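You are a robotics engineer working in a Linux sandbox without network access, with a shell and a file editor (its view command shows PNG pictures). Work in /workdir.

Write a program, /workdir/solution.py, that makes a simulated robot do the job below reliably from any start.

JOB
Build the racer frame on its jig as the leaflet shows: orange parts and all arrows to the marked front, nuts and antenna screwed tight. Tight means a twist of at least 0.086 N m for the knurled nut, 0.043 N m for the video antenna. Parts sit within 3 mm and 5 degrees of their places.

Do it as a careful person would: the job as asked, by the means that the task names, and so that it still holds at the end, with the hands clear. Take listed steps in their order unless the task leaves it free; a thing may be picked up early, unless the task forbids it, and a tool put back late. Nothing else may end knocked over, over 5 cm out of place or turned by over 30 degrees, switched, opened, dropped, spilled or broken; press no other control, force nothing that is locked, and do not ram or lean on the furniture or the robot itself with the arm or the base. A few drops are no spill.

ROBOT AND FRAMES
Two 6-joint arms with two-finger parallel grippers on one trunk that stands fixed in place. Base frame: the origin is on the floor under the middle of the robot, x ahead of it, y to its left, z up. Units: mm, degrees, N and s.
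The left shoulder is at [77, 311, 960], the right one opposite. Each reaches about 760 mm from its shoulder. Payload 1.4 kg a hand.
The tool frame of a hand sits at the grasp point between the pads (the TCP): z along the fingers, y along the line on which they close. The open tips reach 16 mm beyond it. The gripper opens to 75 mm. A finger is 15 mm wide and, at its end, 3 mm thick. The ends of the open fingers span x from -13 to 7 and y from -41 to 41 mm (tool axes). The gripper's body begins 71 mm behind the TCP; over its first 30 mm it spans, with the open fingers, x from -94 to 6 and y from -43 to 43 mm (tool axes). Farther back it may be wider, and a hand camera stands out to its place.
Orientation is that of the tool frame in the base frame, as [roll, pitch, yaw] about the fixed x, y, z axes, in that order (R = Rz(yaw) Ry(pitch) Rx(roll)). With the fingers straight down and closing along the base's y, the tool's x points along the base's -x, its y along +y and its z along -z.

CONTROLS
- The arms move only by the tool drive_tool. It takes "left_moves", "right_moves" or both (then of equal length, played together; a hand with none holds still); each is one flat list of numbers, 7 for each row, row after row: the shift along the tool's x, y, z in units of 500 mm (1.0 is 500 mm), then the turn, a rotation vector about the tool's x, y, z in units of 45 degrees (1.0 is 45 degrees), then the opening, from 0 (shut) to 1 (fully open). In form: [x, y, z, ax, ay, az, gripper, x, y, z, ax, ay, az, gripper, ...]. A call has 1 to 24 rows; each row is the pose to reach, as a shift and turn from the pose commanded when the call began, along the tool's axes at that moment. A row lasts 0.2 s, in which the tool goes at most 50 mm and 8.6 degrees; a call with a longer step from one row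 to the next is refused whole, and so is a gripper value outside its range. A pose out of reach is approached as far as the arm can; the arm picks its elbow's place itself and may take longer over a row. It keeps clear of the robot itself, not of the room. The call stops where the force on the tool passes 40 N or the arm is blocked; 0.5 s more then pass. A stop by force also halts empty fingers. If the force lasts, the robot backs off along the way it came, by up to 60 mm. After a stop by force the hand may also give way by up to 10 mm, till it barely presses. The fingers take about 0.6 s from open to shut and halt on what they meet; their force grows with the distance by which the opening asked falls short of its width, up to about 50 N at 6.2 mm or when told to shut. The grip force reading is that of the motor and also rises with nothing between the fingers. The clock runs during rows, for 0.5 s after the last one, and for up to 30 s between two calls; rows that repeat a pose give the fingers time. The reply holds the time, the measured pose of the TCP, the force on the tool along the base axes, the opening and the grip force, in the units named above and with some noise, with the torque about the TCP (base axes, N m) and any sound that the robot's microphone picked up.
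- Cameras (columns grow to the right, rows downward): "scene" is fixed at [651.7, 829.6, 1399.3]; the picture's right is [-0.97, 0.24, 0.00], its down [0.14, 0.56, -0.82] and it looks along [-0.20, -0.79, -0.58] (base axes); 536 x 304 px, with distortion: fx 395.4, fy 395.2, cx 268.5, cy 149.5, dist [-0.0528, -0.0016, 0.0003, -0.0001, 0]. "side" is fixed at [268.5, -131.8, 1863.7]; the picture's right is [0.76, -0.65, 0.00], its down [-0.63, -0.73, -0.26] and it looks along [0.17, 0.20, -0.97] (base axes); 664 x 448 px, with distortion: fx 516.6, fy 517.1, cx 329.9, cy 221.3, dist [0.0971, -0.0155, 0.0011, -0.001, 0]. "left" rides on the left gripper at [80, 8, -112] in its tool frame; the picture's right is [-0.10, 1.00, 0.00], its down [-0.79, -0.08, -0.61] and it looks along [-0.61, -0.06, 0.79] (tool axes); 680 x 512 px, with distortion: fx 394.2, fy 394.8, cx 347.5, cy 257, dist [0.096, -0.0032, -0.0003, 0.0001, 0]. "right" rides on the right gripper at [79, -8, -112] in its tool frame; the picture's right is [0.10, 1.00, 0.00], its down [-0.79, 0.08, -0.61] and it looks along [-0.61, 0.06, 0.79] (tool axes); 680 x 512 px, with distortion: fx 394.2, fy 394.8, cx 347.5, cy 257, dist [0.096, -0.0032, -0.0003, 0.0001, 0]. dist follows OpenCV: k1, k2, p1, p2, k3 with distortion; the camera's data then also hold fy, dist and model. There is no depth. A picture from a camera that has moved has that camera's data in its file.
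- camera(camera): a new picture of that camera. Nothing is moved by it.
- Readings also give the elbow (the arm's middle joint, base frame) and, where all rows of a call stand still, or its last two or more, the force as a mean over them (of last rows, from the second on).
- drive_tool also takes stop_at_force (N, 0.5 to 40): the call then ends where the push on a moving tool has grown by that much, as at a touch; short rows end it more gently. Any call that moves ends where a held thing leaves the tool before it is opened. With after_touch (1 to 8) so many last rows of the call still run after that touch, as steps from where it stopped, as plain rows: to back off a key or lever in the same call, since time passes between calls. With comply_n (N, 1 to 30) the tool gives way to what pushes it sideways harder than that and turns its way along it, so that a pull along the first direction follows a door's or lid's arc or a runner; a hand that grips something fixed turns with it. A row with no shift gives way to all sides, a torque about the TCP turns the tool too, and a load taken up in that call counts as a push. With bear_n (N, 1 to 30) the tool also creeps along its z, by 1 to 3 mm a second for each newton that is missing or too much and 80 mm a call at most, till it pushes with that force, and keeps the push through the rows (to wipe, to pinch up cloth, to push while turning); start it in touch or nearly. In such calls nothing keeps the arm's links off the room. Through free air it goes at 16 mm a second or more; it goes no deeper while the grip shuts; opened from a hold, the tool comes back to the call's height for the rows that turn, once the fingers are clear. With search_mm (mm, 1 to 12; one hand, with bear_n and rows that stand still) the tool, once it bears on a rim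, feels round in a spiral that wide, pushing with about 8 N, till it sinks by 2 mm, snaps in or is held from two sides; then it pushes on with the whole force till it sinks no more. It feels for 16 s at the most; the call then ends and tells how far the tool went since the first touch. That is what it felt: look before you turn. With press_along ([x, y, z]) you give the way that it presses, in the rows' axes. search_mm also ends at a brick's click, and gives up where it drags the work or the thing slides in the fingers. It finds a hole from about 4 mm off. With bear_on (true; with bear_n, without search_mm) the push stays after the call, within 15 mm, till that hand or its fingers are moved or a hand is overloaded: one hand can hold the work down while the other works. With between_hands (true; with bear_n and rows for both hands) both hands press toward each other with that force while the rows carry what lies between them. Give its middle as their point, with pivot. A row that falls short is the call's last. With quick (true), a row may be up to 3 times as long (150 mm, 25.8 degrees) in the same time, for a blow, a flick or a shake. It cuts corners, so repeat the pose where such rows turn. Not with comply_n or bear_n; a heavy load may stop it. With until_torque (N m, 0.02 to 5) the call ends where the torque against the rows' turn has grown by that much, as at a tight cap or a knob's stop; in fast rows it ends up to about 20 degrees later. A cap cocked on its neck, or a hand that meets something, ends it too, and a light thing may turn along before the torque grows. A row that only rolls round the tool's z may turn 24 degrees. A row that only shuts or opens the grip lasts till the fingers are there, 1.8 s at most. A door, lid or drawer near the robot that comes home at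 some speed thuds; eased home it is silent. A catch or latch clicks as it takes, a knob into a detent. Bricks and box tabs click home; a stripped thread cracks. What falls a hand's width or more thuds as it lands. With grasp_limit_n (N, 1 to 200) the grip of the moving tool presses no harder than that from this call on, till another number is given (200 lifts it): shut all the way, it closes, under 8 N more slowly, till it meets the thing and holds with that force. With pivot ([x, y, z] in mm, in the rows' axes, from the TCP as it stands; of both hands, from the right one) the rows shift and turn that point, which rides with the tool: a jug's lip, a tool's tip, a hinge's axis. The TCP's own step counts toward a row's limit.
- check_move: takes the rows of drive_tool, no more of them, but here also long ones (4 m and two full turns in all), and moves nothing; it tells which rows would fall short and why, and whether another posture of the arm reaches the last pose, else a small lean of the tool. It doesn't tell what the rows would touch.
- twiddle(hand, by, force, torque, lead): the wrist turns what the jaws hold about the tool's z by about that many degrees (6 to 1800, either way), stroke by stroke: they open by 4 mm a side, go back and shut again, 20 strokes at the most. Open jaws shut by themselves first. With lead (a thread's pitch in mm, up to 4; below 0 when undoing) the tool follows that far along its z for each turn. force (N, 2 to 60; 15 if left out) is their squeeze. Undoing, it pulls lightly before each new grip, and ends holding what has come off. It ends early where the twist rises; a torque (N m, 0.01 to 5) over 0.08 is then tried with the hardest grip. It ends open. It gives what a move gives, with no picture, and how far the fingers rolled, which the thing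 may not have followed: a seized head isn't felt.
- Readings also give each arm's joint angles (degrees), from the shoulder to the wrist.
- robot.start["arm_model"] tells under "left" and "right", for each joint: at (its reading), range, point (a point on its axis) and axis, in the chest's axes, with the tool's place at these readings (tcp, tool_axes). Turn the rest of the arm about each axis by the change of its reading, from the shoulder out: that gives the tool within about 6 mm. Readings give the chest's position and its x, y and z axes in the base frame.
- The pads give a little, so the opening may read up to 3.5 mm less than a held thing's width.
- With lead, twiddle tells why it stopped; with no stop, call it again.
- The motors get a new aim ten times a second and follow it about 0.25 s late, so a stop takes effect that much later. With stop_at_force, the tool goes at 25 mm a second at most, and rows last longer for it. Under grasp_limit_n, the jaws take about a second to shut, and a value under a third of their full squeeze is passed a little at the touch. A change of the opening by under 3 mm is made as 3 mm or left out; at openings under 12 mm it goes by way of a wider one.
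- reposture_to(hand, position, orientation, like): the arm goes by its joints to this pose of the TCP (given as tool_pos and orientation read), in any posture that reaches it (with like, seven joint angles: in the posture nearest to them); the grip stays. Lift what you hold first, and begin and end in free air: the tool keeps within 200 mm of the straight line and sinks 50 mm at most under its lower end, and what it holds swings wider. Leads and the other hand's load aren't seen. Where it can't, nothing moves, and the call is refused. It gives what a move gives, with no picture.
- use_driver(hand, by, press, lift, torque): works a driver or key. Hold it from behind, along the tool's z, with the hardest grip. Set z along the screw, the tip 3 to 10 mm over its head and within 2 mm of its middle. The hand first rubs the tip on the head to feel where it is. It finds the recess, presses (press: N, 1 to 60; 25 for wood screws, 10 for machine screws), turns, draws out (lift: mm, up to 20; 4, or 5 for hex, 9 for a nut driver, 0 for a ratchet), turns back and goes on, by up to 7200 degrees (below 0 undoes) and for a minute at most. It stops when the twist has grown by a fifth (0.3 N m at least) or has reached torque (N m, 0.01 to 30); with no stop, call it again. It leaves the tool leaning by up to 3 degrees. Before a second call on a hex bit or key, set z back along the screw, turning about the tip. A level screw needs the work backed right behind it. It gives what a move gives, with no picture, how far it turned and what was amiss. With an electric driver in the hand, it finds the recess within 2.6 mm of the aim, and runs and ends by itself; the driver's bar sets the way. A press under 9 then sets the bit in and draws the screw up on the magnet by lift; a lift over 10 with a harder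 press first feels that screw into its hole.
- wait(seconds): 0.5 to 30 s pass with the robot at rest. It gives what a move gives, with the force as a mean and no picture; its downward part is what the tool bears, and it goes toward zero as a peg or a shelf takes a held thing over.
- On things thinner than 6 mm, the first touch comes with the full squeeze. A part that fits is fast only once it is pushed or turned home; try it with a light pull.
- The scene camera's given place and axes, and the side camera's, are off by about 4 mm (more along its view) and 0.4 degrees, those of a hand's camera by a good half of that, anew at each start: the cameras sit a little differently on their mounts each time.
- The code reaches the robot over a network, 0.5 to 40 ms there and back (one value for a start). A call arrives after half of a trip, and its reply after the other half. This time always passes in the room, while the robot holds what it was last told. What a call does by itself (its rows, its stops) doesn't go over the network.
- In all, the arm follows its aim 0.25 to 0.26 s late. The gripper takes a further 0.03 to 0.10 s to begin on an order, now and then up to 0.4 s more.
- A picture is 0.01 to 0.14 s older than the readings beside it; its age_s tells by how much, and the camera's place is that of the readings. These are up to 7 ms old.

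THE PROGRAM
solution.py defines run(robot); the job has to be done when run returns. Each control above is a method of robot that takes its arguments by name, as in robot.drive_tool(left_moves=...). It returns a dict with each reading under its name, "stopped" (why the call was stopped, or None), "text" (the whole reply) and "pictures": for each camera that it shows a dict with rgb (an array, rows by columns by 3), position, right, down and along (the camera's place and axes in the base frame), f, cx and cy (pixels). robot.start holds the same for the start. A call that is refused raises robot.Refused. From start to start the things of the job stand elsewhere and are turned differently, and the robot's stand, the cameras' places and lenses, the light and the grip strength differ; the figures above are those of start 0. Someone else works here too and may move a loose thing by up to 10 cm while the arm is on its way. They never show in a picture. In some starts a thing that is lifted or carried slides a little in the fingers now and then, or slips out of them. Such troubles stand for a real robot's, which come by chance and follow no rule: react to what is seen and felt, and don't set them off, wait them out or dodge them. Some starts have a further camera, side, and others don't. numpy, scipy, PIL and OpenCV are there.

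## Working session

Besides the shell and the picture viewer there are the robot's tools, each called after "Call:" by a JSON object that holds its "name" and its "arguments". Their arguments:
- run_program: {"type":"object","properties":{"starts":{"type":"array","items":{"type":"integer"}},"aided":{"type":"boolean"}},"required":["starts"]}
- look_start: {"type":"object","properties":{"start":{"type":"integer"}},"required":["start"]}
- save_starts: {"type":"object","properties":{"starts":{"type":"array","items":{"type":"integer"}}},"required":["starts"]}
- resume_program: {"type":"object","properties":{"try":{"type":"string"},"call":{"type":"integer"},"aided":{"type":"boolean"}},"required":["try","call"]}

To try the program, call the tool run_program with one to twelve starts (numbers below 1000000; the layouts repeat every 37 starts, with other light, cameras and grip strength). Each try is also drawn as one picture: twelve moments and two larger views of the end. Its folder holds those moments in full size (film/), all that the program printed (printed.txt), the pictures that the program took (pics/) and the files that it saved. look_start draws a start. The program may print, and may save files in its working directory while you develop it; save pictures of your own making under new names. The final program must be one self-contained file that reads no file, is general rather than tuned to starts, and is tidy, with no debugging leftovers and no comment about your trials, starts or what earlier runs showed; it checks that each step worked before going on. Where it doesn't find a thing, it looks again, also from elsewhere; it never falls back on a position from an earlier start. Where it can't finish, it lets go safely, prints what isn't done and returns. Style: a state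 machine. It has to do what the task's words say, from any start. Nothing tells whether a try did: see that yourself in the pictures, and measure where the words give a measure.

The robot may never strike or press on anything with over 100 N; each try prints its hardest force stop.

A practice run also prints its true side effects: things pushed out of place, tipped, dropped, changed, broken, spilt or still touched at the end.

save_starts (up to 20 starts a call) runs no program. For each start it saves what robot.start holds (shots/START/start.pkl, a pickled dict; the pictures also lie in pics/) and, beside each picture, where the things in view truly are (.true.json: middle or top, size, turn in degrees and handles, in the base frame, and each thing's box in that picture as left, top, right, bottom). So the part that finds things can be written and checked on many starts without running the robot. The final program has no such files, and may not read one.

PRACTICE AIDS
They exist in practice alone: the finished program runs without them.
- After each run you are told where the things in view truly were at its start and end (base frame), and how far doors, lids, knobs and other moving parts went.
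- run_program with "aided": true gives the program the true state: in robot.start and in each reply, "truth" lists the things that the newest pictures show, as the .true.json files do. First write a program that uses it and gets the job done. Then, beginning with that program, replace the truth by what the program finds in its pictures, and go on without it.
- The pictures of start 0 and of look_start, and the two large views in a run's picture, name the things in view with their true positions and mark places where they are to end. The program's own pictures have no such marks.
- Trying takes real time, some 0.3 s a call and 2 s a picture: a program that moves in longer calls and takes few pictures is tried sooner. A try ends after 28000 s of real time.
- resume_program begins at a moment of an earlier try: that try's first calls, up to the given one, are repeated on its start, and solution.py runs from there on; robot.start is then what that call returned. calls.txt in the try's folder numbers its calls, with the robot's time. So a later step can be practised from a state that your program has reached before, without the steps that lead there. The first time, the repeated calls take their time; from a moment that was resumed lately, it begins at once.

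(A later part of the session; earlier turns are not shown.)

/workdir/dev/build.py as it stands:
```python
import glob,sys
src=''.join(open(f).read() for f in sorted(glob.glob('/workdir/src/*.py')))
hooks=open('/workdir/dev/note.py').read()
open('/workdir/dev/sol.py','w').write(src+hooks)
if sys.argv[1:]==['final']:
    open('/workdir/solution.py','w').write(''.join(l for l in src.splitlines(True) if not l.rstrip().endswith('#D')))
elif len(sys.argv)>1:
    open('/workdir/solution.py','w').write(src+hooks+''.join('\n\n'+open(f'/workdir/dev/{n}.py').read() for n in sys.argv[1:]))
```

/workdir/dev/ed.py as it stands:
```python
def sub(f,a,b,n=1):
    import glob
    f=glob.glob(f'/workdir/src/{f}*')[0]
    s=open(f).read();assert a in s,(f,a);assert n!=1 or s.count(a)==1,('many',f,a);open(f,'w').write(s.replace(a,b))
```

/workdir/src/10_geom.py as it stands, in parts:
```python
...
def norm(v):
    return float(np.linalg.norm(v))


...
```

```bash
cd /workdir; python3 - <<'E'
import sys;sys.path.insert(0,'dev')
from ed import sub
sub('70','''                source.cost[i] += 0.15 * (3 - np.einsum("knij,ij->kn", source.tools[..., :3, :3], now[:3, :3])) ** 0.5 * 4 - 0.8
''','''                source.cost[i] += 0.42 * np.linalg.norm(source.tools[..., :3, :3] - now[:3, :3], axis=(-1, -2)) - 0.8
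''')
E
python3 dev/build.py hook; export OMP_NUM_THREADS=1; (python3 dev/dry.py 0v > /tmp/a.txt 2>&1 &  python3 dev/dry.py 3 > /tmp/b.txt 2>&1; wait); grep -v held /tmp/a.txt; cat /tmp/b.txt
```

```text
Traceback (most recent call last):
  File "/workdir/dev/dry.py", line 42, in dry
    try: b.run(b.survey)
         ~~~~~^^^^^^^^^^
  File "/workdir/dev/sol.py", line 2388, in run
    state = state()
  File "/workdir/dev/sol.py", line 2488, in screw
    Screwing(self.world, self.thing).run()
    ~~~~~~~~~~~~~~~~~~~~~~~~~~~~~~~~~~~~^^
  File "/workdir/dev/sol.py", line 2346, in run
    stops = stops + 1 if self.tighten() else 0
                         ~~~~~~~~~~~~^^
  File "/workdir/dev/sol.py", line 2331, in tighten
    arm.move(way, 0, degrees=8, wait=2, grasp_limit_n=self.thread.squeeze, until_torque=self.thread.torque)
    ~~~~~~~~^^^^^^^^^^^^^^^^^^^^^^^^^^^^^^^^^^^^^^^^^^^^^^^^^^^^^^^^^^^^^^^^^^^^^^^^^^^^^^^^^^^^^^^^^^^^^^^
  File "/workdir/dev/sol.py", line 1160, in move
    return self.drive(aims + aims[-1:] * hold, grip, **options)
           ~~~~~~~~~~^^^^^^^^^^^^^^^^^^^^^^^^^^^^^^^^^^^^^^^^^^
  File "/workdir/dev/sol.py", line 1133, in drive
    reply = self.call("drive_tool", **self.rows(part), **options)
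  File "/workdir/dev/sol.py", line 1030, in call
    reply = getattr(self.robot, control)(**arguments)
  File "/workdir/dev/dry.py", line 19, in drive_tool
IndexError: index 78 is out of bounds for axis 0 with size 78
start 0 missing [] left 5 sim 744 cpu 25 calls 323 picks 14
     PLAN blue motor arm cost 15.4 left G[-4.7 -4.7 24.4] y-45t42 open 39.0 > y30t42 @-67,129
     PLAN blue motor arm cost 6.9 right G[-3.8 -6.5 23.7] y45t48 open 39.0 > y15t48 seat rel 0.0
     PLAN blue motor arm cost 10.5 left G[-36.8   0.   17.7] y-90t6 open 25.4 > y30t6 @-82,162
     PLAN blue motor arm cost 4.1 left G[-3.3  5.7 24.4] y-30t42 open 39.0 > y-15t42 seat rel 0.0
     PLAN orange motor arm cost 2.6 left G[ 2.3 -3.9 25.4] y30t30 open 39.0 > y-15t30 seat rel 0.0
     PLAN orange motor arm cost 2.3 left G[ 3.2 -3.2 25.4] y45t30 open 39.0 > y-90t30 seat rel 0.0
     PLAN arm clamp cost 7.4 right G[-2.3  0.  15.6] y-0t42 open 55 > y-0t42 seat rel 9.0
     PLAN speed controller cost 13.3 right G[-3.6  0.  18.1] y90t30 open 53 > y45t30 @-120,120
     PLAN speed controller cost 4.2 left G[-5.   0.  17.7] y45t36 open 53 > y-0t36 seat rel 4.0
     PLAN flight controller cost 5.7 right G[-6.4  0.  17.1] y-0t42 open 51 > y-0t42 seat rel 1.5
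     PLAN tail mount cost 7.6 right G[ -5.8 -31.3  30.9] y39t42 open 23.7 > y30t42 seat rel 6.5
     PLAN camera cage cost 1.7 right G[-33.5   0.   27.8] y36t36 open 41.0 > y-0t36 seat rel 0.0
     PLAN top plate cost 3.6 right G[-6.5  0.  11.4] y-0t42 open 55 > y-0t42 seat rel 0.0
     PLAN knurled nut cost 4.9 left G[-6.5  0.  17.6] y-60t42 open 28 > y15t42 seat rel 4.3
     NOTE sweep left y45t60 45 -70
Not done: tail mount, camera cage, top plate, knurled nut, knurled nut, knurled nut, knurled nut, video antenna
start 3 missing [] left 8 sim 353 cpu 41 calls 127 picks 7
     TROUBLE there is no way to bring the tail mount to its place
     TROUBLE there is no way to bring the tail mount to its place
     TROUBLE there is no way to bring the tail mount to its place
     TROUBLE there is no way to bring the tail mount to its place
     TROUBLE there is no way to bring the tail mount to its place
     TROUBLE there is no way to bring the tail mount to its place
     TROUBLE there is no way to bring the tail mount to its place
     TROUBLE there is no way to bring the tail mount to its place
     TROUBLE there is no way to bring the tail mount to its place
     TROUBLE there is no way to bring the tail mount to its place
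     TROUBLE there is no way to bring the tail mount to its place
     TROUBLE there is no way to bring the tail mount to its place
     TROUBLE there is no way to bring the tail mount to its place
```

```bash
cd /workdir && ls && wc -l src/* dev/*.py && cat dev/cfg.json && cat dev/dry.py dev/fake.py
```

```text
dev
old
pics
runs
shots
solution.py
src
start0
view
   334 src/10_geom.py
   197 src/20_models.py
   315 src/30_vision.py
   344 src/40_arm.py
   113 src/50_kinds.py
   353 src/60_world.py
   338 src/70_plan.py
   359 src/75_skills.py
   177 src/80_job.py
   104 dev/ba.py
    31 dev/base0.py
     8 dev/build.py
    49 dev/dry.py
     4 dev/ed.py
    34 dev/fake.py
    80 dev/hook.py
    44 dev/kin0.py
    38 dev/lib0.py
    14 dev/m.py
    17 dev/mont.py
    30 dev/note.py
    30 dev/rect0.py
    16 dev/rp.py
  2560 dev/sol.py
    22 dev/summ.py
    21 dev/t1.py
    30 dev/t10.py
     9 dev/t11.py
    25 dev/t2.py
     7 dev/t20.py
     5 dev/t21.py
    21 dev/t22.py
    19 dev/t23.py
    16 dev/t24.py
     6 dev/t25.py
    15 dev/t26.py
    10 dev/t27.py
    11 dev/t28.py
    15 dev/t3.py
    21 dev/t30.py
    11 dev/t31.py
    22 dev/t32.py
    29 dev/t33.py
     7 dev/t34.py
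     9 dev/t35.py
    33 dev/t4.py
    33 dev/t5.py
     6 dev/t6.py
    15 dev/t7.py
    29 dev/t8.py
    15 dev/t9.py
    41 dev/tools.py
    18 dev/x_body.py
    41 dev/x_ctl.py
    29 dev/x_ctl2.py
    34 dev/x_nut.py
    16 dev/x_nut2.py
     4 dev/x_p.py
     9 dev/x_reach.py
    13 dev/x_why.py
  6256 total
{"max_wall":9000,"resume":"/workdir/runs/018_start21/ck0437.pkl"}
"""dry run of the whole state machine on an ideal robot"""
import sys;sys.path.insert(0,'dev')
from fake import *
import traceback
class Dry:
    class Refused(Exception): pass
    def __init__(s,w,start): s.w=w;s.start=start;s.p={h:tool_reading(start,h) for h in('left','right')};s.o={'left':75.,'right':75.};s.t=0;s.n=0
    def check_move(s,**k): return {'text':'every row is in reach'}
    def drive_tool(s,quick=False,until_torque=None,**k):
        stop=None;s.n+=1
        for h in s.p:
            if h+'_moves' not in k: continue
            r=np.array(k[h+'_moves']).reshape(-1,7);assert 1<=len(r)<=24,len(r);s.t+=.2*len(r)+.5
            Ts=[s.p[h]]+[s.p[h]@untwist(np.r_[x[:3]*500,x[3:6]*45*DEG]) for x in r]
            for A,B in zip(Ts,Ts[1:]): assert norm(A[:3,3]-B[:3,3])<=50*(1+2*quick) and angle_between(A,B)<=8.6*(1+2*quick),('step',norm(A[:3,3]-B[:3,3]),angle_between(A,B))
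            s.p[h]=Ts[-1];o=r[-1,6]*75
            if until_torque: s.p[h]=Ts[6];stop='torque'
            b=s.b;arm=[a for a in s.w.arms if a.hand==h][0]
            if o<1: o=(arm.held.width if arm.held else b.thing.kind.widths[b.move.grasp])-1
            s.o[h]=o
        out={'stopped':stop,'text':''}
        for h,T in s.p.items():
            from scipy.spatial.transform import Rotation as Ro
            out.update({h+'_tool_pos':T[:3,3],h+'_orientation':Ro.from_matrix(T[:3,:3]).as_euler('xyz',degrees=True),h+'_gripper_width':s.o[h],h+'_force':np.zeros(3),h+'_torque':np.zeros(3),h+'_gripper_force':0})
        return out
class Fit: share=1.0
def look(w,*arms,wanted=None):
    w.robot.t+=.8*len(arms);return {t:Fit for t in [w.frame]+w.things if t.T is not None}
sol.World.look=look
LOG=[]
def nt(*a):
    s=' '.join(f'{x:.1f}' if isinstance(x,float) else str(x) for x in a)
    if s.startswith(('TROUBLE','NOTE sweep','PLAN')) or 'route' in s and a[5]<-3: LOG.append(s)
sol.note=nt
def dry(s,verbose=False):
    w=fake_world(s);r=Dry(w,w.robot.start);w.robot=r
    for a in w.arms: a.robot=r
    b=Builder.__new__(Builder);_W=sol.World;sol.World=lambda r:w;b.__init__(r);sol.World=_W;r.b=b
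    keys={k for k,_ in STEPS};miss=[t.kind for t in w.missing()]
    for k in miss: b.steps.remove([x for x in b.steps if w.kinds[x[0]] is k][-1])
    LOG.clear();t0=time.process_time()
    try: b.run(b.survey)
    except Exception: traceback.print_exc()
    picks=sum('PLAN' in l and 'held' not in l for l in LOG)
    print('start',s,'missing',[k.name for k in miss],'left',len(b.steps),'sim',round(r.t),'cpu',round(time.process_time()-t0),'calls',r.n,'picks',picks,flush=True)
    for l in LOG:
        if verbose or not l.startswith(('PLAN','NOTE')): print('    ',l[:150])
if __name__=='__main__':
    for s in sys.argv[1:]: dry(int(s.rstrip('v')),s.endswith('v'))
from ba import *
import sol;sol.NOTE['print']=0
class R: pass
KEY={'orange motor arm':'orange','blue motor arm':'blue','arm clamp':'clamp','top plate':'top','speed controller':'speed','flight controller':'flight','knurled nut':'nut','camera cage':'cage','tail mount':'tail','video antenna':'antenna'}
_k=all_kinds();sol.all_kinds=lambda:_k
def fake_world(s):
    r=R();r.start=pickle.load(open(f'/workdir/shots/{s}/start.pkl','rb'));o=origin(s)+[0,0,741]
    sol.find_board=lambda r:pose(o);w=World(r)
    for t in truth_things(s):
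        if t['name'] not in KEY: continue
        kind=w.kinds[KEY[t['name']]];e,c,yaw=KINDS[t['name']];th=[x for x in w.things if x.kind is kind and x.T is None]
        if not th: continue
        rest=kind.rests[1 if t['tilt']>60 else 0];c=np.array(c,float)
        T=pose(np.array(t['centre'])-o)@turn(z=t['yaw']+yaw)@pose(R=rest[:3,:3])@pose(-c)
        low=apply(T,kind.cloud)[:,2].min();lv=min([0,-11,support(apply(T,kind.cloud))],key=lambda z:abs(z-low))
        th[0].set(raised(T,lv-low),spread(.3,.3))
    return w
def tdesc(T):
    y=T[:3,1];yaw=np.degrees(np.arctan2(-y[0],y[1]));f=np.array([np.cos(yaw*DEG),np.sin(yaw*DEG),0]);return f'y{yaw:.0f}t{np.degrees(np.arctan2(T[:3,2]@f,-T[2,2])):.0f}'
if __name__=='__main__':
  for s in map(int,sys.argv[1:]):
    w=fake_world(s);print('start',s,origin(s)[:2],[t.kind.name for t in w.missing()]);t0=time.time()
    for key,seat in STEPS:
        c=[t for t in w.things if t.kind is w.kinds[key] and t.goal is None and t.T is not None]
        if not c: continue
        th=c[0];out=''
        for n in range(5):
            m=plan(w,th,seat)
            if m is None: out+=' NONE';break
            G=th.kind.grasps[m.grasp];out+=f" [{m.cost:.1f} {m.arm.hand[0]} w{th.kind.widths[m.grasp]:.0f} {tdesc(m.tool)}>{tdesc(m.place@G)} "+(f"rel{m.detail}]" if m.station.seat else f"@{m.place[0,3]:.0f},{m.place[1,3]:.0f}]")
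            th.T=m.place
            if m.station.seat: break
        th.T=seat;th.goal=seat;print(f'  {key:7}',out)
    print('  time',round(time.time()-t0))
```

```bash
cd /workdir && cat src/10_geom.py src/50_kinds.py
```

```text
"""Builds the racer frame on its jig.

Every picture of a hand camera is matched against edge models of the board and the parts.
That gives the true pose of the hand, of the part it holds and of the pins it goes onto.
The world frame is the board's: origin on its top under the middle of the frame, x to the
frame's tail, z up. Poses are 4x4 matrices, twists are (shift in mm, turn in radians).
"""
import collections
import contextlib
import itertools
import math

import cv2
import numpy as np
from scipy.linalg import block_diag
from scipy.spatial import ConvexHull, cKDTree

cv2.setNumThreads(1)
RNG = np.random.default_rng(0)
DEG = math.pi / 180
UP = np.array([0.0, 0.0, 1.0])


# ---------------------------------------------------------------- poses

def unit(v):
    v = np.asarray(v, float)
    return v / np.maximum(np.linalg.norm(v, axis=-1, keepdims=True), 1e-12)


def norm(v):
    return float(np.linalg.norm(v))


def wrap(degrees):
    return (degrees + 180) % 360 - 180


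def rotation(vector):
    return cv2.Rodrigues(np.asarray(vector, float))[0]


def rotvec(R):
    axis = np.array([R[2, 1] - R[1, 2], R[0, 2] - R[2, 0], R[1, 0] - R[0, 1]]) / 2
    sine, cosine = norm(axis), (np.trace(R) - 1) / 2
    if cosine < -0.99:
        return cv2.Rodrigues(np.ascontiguousarray(R))[0].ravel()
    return axis * (math.atan2(sine, cosine) / sine if sine > 1e-9 else 1.0)


def pose(p=(0, 0, 0), R=None):
    T = np.eye(4)
    T[:3, 3] = p
    if R is not None:
        T[:3, :3] = R
    return T


def shift(x=0.0, y=0.0, z=0.0):
    return pose((x, y, z))


def turn(x=0.0, y=0.0, z=0.0):
    """Turns about the fixed x, y and z axes in that order, in degrees."""
    return pose(R=rotation([0, 0, z * DEG]) @ rotation([0, y * DEG, 0]) @ rotation([x * DEG, 0, 0]))


def inv(T):
    return pose(-T[:3, :3].T @ T[:3, 3], T[:3, :3].T)


def apply(T, points):
    return np.asarray(points) @ T[:3, :3].T + T[:3, 3]


def twist(T):
    return np.concatenate([T[:3, 3], rotvec(T[:3, :3])])


def untwist(v):
    return pose(v[:3], rotation(v[3:]))


def blend(A, B, share):
    return A @ untwist(share * twist(inv(A) @ B))


def skew(v):
    return np.array([[0, -v[2], v[1]], [v[2], 0, -v[0]], [-v[1], v[0], 0]])


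def adjoint(T):
    """Carries a twist from T's own frame to the frame that T is given in."""
    A = np.zeros((6, 6))
    A[:3, :3] = A[3:, 3:] = T[:3, :3]
    A[:3, 3:] = skew(T[:3, 3]) @ T[:3, :3]
    return A


def carry(cov, T):
    A = adjoint(T)
    return A @ cov @ A.T


def spread(mm, degrees):
    """Covariance of a twist from its standard deviations."""
    return np.diag(np.concatenate([np.ones(3) * mm, np.ones(3) * degrees * DEG]) ** 2)


def heading(T):
    return math.degrees(math.atan2(T[1, 0], T[0, 0]))


def lean(T):
    return math.degrees(math.acos(np.clip(T[2, 2], -1, 1)))


def angle_between(A, B):
    return math.degrees(norm(rotvec(A[:3, :3].T @ B[:3, :3])))


# ---------------------------------------------------------------- edge models

def circle(r, n=24, at=(0, 0), phase=0.0):
    a = (np.arange(n) + phase) * 2 * math.pi / n
    return np.stack([at[0] + r * np.cos(a), at[1] + r * np.sin(a)], 1)


def rounded(corners, n=4):
    """Outline through corners (x, y, radius), each rounded off with its radius."""
    corners = np.asarray(corners, float)
    points = []
    for before, here, after in zip(np.roll(corners, 1, 0), corners, np.roll(corners, -1, 0)):
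        a, b = unit(before[:2] - here[:2]), unit(after[:2] - here[:2])
        if here[2] == 0:
            points.append(here[:2])
            continue
        half = math.acos(np.clip(a @ b, -1, 1)) / 2
        centre = here[:2] + unit(a + b) * here[2] / math.sin(half)
        ends = [here[:2] + d * here[2] / math.tan(half) - centre for d in (a, b)]
        first = math.atan2(ends[0][1], ends[0][0])
        sweep = wrap(math.degrees(math.atan2(ends[1][1], ends[1][0]) - first)) * DEG
        for t in first + sweep * np.linspace(0, 1, n + 1):
            points.append(centre + here[2] * np.array([math.cos(t), math.sin(t)]))
    return np.array(points)


def oblong(x0, x1, y0, y1, r=0.0):
    return rounded([(x1, y0, r), (x1, y1, r), (x0, y1, r), (x0, y0, r)], 3)


def mirrored(half):
    """Completes an outline from its y > 0 half, listed from +x to -x."""
    half = np.array(half, float)
    return np.vstack([half, half[::-1] * [1, -1, 1][:half.shape[1]]])


def quartered(quarter):
    """Completes an outline from its quarter with x, y > 0."""
    return mirrored(quarter + [(-x, *rest) for x, *rest in quarter[::-1]])


def softened(outline):
    """Cuts an outline's corners, twice."""
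    for _ in range(2):
        after = np.roll(outline, -1, 0)
        outline = np.stack([0.75 * outline + 0.25 * after, 0.25 * outline + 0.75 * after], 1).reshape(-1, 2)
    return outline


def level(outline, z):
    return np.column_stack([outline, np.full(len(outline), float(z))])


def pieces(length, step):
    return np.maximum(1, np.round(length / step)).astype(int)


class Solid:
    """A convex lump that hides what lies behind it and that the hands must keep out of."""

    def __init__(self, points):
        hull = ConvexHull(points)
        self.points = points[hull.vertices]
        self.planes = np.unique(np.round(hull.equations, 3), axis=0)
        self.centre = (points.min(0) + points.max(0)) / 2
        self.radius = np.linalg.norm(points - self.centre, axis=1).max()


class Shape:
    """Sampled edges, coloured surface spots and convex solids of one rigid thing.

    An edge row holds its point, its direction, the normals of its two faces and whether
    it shows only in outline. A spot row holds its point, its normal and its colour.
    """

    def __init__(self, step=1.5):
        self.step = step
        self.edges = np.zeros((0, 13))
        self.spots = np.zeros((0, 7))
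        self.solids = []

    def _sample(self, a, b, n1, n2, smooth, step):
        count = pieces(np.linalg.norm(b - a, axis=1), step or self.step)
        i = np.repeat(np.arange(len(a)), count)
        t = np.concatenate([(np.arange(c) + 0.5) / c for c in count])[:, None]
        rows = np.column_stack([a[i] + (b - a)[i] * t, unit(b - a)[i], n1[i], n2[i], smooth[i]])
        self.edges = np.vstack([self.edges, rows])

    def loft(self, rings, colour=None, T=np.eye(4), step=None, convex=True):
        """A body through rings of equally many points, counter-clockwise from the last."""
        rings = apply(T, np.array(rings))
        ahead = np.roll(rings, -1, 1)
        sides = unit(np.cross(ahead[:-1] - rings[1:], ahead[1:] - rings[:-1]))
        caps = unit(np.cross(rings, ahead).sum(1))
        faces = np.concatenate([-caps[0] + 0 * sides[:1], sides, caps[-1] + 0 * sides[:1]])
        groups = ((rings, ahead, faces[:-1], faces[1:]),
                  (rings[:-1], rings[1:], np.roll(sides, 1, 1), sides))
        for group in groups:
            a, b, n1, n2 = (g.reshape(-1, 3) for g in group)
            self._sample(a, b, n1, n2, (n1 * n2).sum(1) > 0.6, step)
        if convex:
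            self.lump(rings[:, ::max(1, rings.shape[1] // 12)].reshape(-1, 3))
        if colour is not None:
            self._cover(rings, ahead, sides, caps, colour, convex)

    def _cover(self, rings, ahead, sides, caps, colour, convex):
        a, b, c, d = (g.reshape(-1, 3) for g in (rings[:-1], ahead[:-1], rings[1:], ahead[1:]))
        normals = sides.reshape(-1, 3)
        if convex:
            for ring, after, cap in ((rings[0], ahead[0], -caps[0]), (rings[-1], ahead[-1], caps[-1])):
                middle = ring * 0 + ring.mean(0)
                a, b, c, d = (np.vstack(p) for p in ((a, ring), (b, after), (c, middle), (d, middle)))
                normals = np.vstack([normals, ring * 0 + cap])
        area = np.linalg.norm(np.cross(d - a, c - b), axis=1) / 2
        count = int(np.clip(area.sum() / 14, 6, 200))
        i = np.searchsorted(np.cumsum(area), (np.arange(count) + 0.5) / count * area.sum())
        u, v = (0.15 + 0.7 * (np.arange(count)[:, None] * k % 1) for k in (0.7549, 0.5698))
        points = (a[i] * (1 - u) + b[i] * u) * (1 - v) + (c[i] * (1 - u) + d[i] * u) * v
        self.paint(points, colour, normals[i])

    def prism(self, outline, z0, z1, colour=None, bevel=0.0, **more):
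        rings = [level(outline, z0), level(outline, z1)]
        if bevel:
            small = (outline - outline.mean(0)) * (1 - 2 * bevel / np.ptp(outline, axis=0)) + outline.mean(0)
            rings = [level(small, z0), level(outline, z0 + bevel), level(outline, z1 - bevel), level(small, z1)]
        self.loft(rings, colour, **more)

    def lathe(self, profile, colour=None, at=(0, 0), n=24, **more):
        self.loft([level(circle(r, n, at), z) for r, z in profile], colour, **more)

    def line(self, outline, z, T=np.eye(4), step=None):
        """A closed line on a face that looks along z: a print, a hole's rim."""
        a = apply(T, level(outline, z))
        normal = a * 0 + T[:3, 2]
        self._sample(a, np.roll(a, -1, 0), normal, normal, np.zeros(len(a)), step)

    def add(self, other, T):
        """Takes in another shape, placed at T."""
        self.edges = np.vstack([self.edges, move_edges(other.edges, T)])
        self.spots = np.vstack([self.spots, move_spots(other.spots, T)])
        for solid in other.solids:
            self.lump(apply(T, solid.points))

    def cloud(self, solids=None, step=2.5):
        """Points all over the solids' faces, about that far apart."""
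        points = []
        for solid in solids or self.solids:
            for corners in solid.points[ConvexHull(solid.points).simplices]:
                lengths = np.linalg.norm(corners - np.roll(corners, 1, 0), axis=1)
                a, b, c = np.roll(corners, 1 - int(lengths.argmin()), 0)
                u, v = (g.reshape(-1, 1) for g in np.meshgrid(
                    *(np.linspace(0, 1, 2 + int(2 * n / step)) for n in (lengths.min(), lengths.max()))))
                points.append((a * (1 - u) + b * u) * (1 - v) + c * v)
        points = np.vstack(points)
        return points[np.unique(np.round(points / step), axis=0, return_index=True)[1]]

    def lump(self, points):
        self.solids.append(Solid(np.asarray(points, float)))

    def slab(self, outline, z0, z1):
        self.lump(np.vstack([level(outline, z0), level(outline, z1)]))

    def paint(self, points, colour, normal=UP):
        rows = np.column_stack([points, points * 0 + normal, np.full(len(points), colour)])
        self.spots = np.vstack([self.spots, rows])

    def fill(self, outline, z, colour, step=4.0):
        """Colours the inside of an outline on a level face."""
        lo, hi = outline.min(0), outline.max(0)
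        grid = itertools.product(*(np.arange(a + step / 3, b, step) for a, b in zip(lo, hi)))
        contour = outline.astype(np.float32)
        inside = [p for p in grid if cv2.pointPolygonTest(contour, p, True) > step / 5]
        self.paint(level(np.array(inside), z), colour)


def move_edges(edges, T):
    R = T[:3, :3].T
    return np.column_stack([apply(T, edges[:, :3]), edges[:, 3:6] @ R, edges[:, 6:9] @ R,
                            edges[:, 9:12] @ R, edges[:, 12]])


def move_spots(spots, T):
    return np.column_stack([apply(T, spots[:, :3]), spots[:, 3:6] @ T[:3, :3].T, spots[:, 6]])


def hidden(points, bodies, margin=-0.3):
    """Which points (camera frame) lie behind a solid of the bodies [(shape, pose), ...]."""
    out = np.zeros(len(points), bool)
    distance = np.linalg.norm(points, axis=1)
    rays = points / distance[:, None]
    for shape, T in bodies if len(points) else ():
        local, eye = apply(inv(T), points), inv(T)[:3, 3]
        centres = apply(T, [s.centre for s in shape.solids])
        along = rays @ centres.T
        radii = np.array([s.radius for s in shape.solids]) + max(margin, 0)
        near = ((centres ** 2).sum(1) - along ** 2 < radii ** 2) & (along - radii < distance[:, None])
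        for k in np.flatnonzero(near.any(0)):
            i = np.flatnonzero(near[:, k] & ~out)
            planes = shape.solids[k].planes
            here = local[i] @ planes[:, :3].T + planes[:, 3] - margin
            there = planes[:, :3] @ eye + planes[:, 3] - margin
            t = here / (here - there + 1e-9)
            enter = np.where(here > 0, np.where(there > 0, 2, t), 0).max(1)
            leave = np.where((there > 0) & (here <= 0), t, 1).min(1)
            out[i] = enter < leave
    return out


def behind_balls(points, balls):
    """Which points (camera frame) lie behind one of the balls (rows of middle and radius)."""
    distance = np.linalg.norm(points, axis=-1, keepdims=True)
    along = points / distance @ balls[:, :3].T
    return (((balls[:, :3] ** 2).sum(1) - along ** 2 < balls[:, 3] ** 2) & (along > 0) & (along < distance)).any(-1)


# ---------------------------------------------------------------- what can be done with each kind

Thread = collections.namedtuple("Thread", "length depth squeeze torque")


class Kind:
    """A kind of part: how it looks, how it can lie and how it can be held.

    rests lists the directions (own frame) that may point down, the usual ones first.
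    A contact is (middle, directions of the approach about z, width, depths of the tips, cost).
    holes lists (x, y, z of the hole's lower end). twin is the turn about z that changes nothing.
    A thread has its length, the tips' depth while turning, and the squeeze and torque that tighten it.
    """

    def __init__(self, name, shape, colour, patch, rests, contacts, holes, usual=1, twin=360, thread=None):
        self.name, self.shape, self.colour, self.patch = name, shape, colour, patch
        self.twin, self.usual, self.thread, self.rival = twin, usual, thread, None
        self.holes = np.array(holes, float)
        self.cloud = shape.cloud()
        self.middle = (self.cloud.min(0) + self.cloud.max(0)) / 2
        self.radius = np.linalg.norm(self.cloud - self.middle, axis=1).max()
        self.anchor = shape.spots[shape.spots[:, 6] == colour, :3].mean(0)
        self.rests = [self.resting(unit(down)) for down in rests]
        self.twins = np.array([turn(z=yaw) for yaw in range(0, 360, twin or 15)])
        rows = [row for contact in contacts for row in self.holds(*contact)]
        self.grasps, self.widths, self.touches, self.costs = (np.array(column) for column in zip(*rows))

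    def resting(self, down):
        axis = np.cross(down, -UP)
        axis = unit(axis) if norm(axis) > 1e-6 else np.array([1.0, 0, 0])
        T = pose(R=rotation(axis * math.acos(-down[2])))
        return shift(z=-apply(T, self.cloud)[:, 2].min()) @ T

    def holds(self, middle, yaws, width, depths, cost, tilts=range(-30, 61, 6)):
        for yaw, tilt, (rank, depth) in itertools.product(yaws, tilts, enumerate(depths)):
            slope = np.clip(tilt, 0, 90) * DEG
            d = depth / (math.cos(slope) + math.sin(slope)) if depth < 9 else depth - 2 * math.sin(2 * slope)
            G = hand_pose(middle, yaw, tilt) @ shift(min(d, 7) - 6, 0, d - 16)
            if hand_distance(apply(inv(G), self.cloud), width + 2).min() > -0.2:
                yield G, width, middle, cost + 0.4 * rank


def all_kinds():
    around, steep = range(0, 360, 15), range(-96, 133, 6)
    down, sides = (0, 0, -1), [(0, 1, 0), (0, -1, 0)]
    outer, inner = [(*(c * OUTER), 0) for c in CORNERS], [(*(c * INNER), 0) for c in CORNERS]
    sleeves = [(0, OUTER, 7), (0, -OUTER, 7)]
    waist = [((x, 0, 1), (0,), 42, (5.5, 3.5, 1.3), abs(x) / 10) for x in (0, 4, -4)]
    kinds = {}
    for colour, name in ((ORANGE, "orange"), (BLUE, "blue")):
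        kinds[name] = Kind(
            name + " motor arm", motor_shape(colour), colour, 24, [down, (0, 1, 0.3), (0, -1, 0.3)],
            [((0, 0, 15), around, 26, (6.5,), 1.0), ((-40, 0, 2.5), (0, 180), 12.4, (6, 1.3), 0.0)],
            [((x - 80) * math.sqrt(2), 0, 0) for x in (OUTER, INNER)])
    kinds["clamp"] = Kind("arm clamp", clamp_shape(), GREY, 30, [down], waist, outer + inner, twin=180)
    kinds["top"] = Kind("top plate", top_shape(), GREY, 30, [down], waist, outer, twin=180)
    for key, name, shape, colour, width in (("speed", "speed controller", speed_shape(), GREEN, 40),
                                            ("flight", "flight controller", flight_shape(), RED, 38)):
        kinds[key] = Kind(name, shape, colour, 18, [down],
                          [((0, 0, 4), range(0, 360, 90), width, (5, 2.8), 0)], inner)
    kinds["cage"] = Kind(
        "camera cage", cage_shape(), ORANGE, 24, [down, (-1, 0, 0), (-0.45, 1, 0), (-0.45, -1, 0), (0, 0, 1)],
        [((x, 0, 22), (0, 180), 28, (10, 6), abs(x + 28) / 10, steep) for x in (-28, -32)]
        + [((0, y, 23), around[::2], 10.7, (8,), 3) for y in (OUTER, -OUTER)], sleeves)
    kinds["tail"] = Kind(
        "tail mount", tail_shape(), BLUE, 20, [down, (1, 0, 0), (0.45, 1, 0), (0.45, -1, 0), (0, 0, 1)],
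        [((x, 0, 21), (0, 180), 27.6, (10, 6), abs(x - 29) / 10, steep) for x in (29, 34)]
        + [((29, 0, 22), (90, 270), 25.6, (9,), 0.3)]
        + [((0, y, 23), around[::2], 10.7, (8,), 3) for y in (OUTER, -OUTER)], sleeves, usual=2)
    kinds["nut"] = Kind("knurled nut", nut_shape(), PURPLE, 8, [down, (1, 0, 0)],
                        [((0, 0, 6.5), (0,), 15, (4.8, 3.3), 0, steep)], [(0, 0, 0)], twin=0, thread=Thread(4.3, 2.6, 42, 0.12))
    kinds["antenna"] = Kind("video antenna", antenna_shape(), RED, 9, [down, (1, 0, -0.05)],
                            [((0, 0, 45), (0,), 16.6, (6, 4), 0, steep)], [(0, 0, 0)], usual=2, twin=0,
                            thread=Thread(3.5, 5, 26, 0.07))
    for a, b in (("orange", "blue"), ("clamp", "top")):
        kinds[a].rival, kinds[b].rival = kinds[b], kinds[a]
    return kinds


class Thing(Estimate):
    """One part. T is its pose in the world, or in the tool's frame while it is held."""

    def __init__(self, kind):
        self.kind = kind
        self.T = self.last = self.goal = self.holder = self.width = None
        self.near = 1e9

    @property
    def lying(self):
        return self.T is not None and self.holder is None

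    @property
    def place(self):
        return self.holder.tool @ self.T if self.holder else self.T

    def set(self, T, cov):
        self.T = T
        self.forget(0.0)
        self.loosen(cov)

    def correct(self, step):
        if self.T is not None:
            self.T = self.T @ untwist(step)

    def lose(self):
        if self.T is not None:
            self.last = apply(self.place, self.kind.middle)
        if self.holder:
            self.holder.held = None
        self.T = self.holder = self.goal = None
        self.near = 1e9
```

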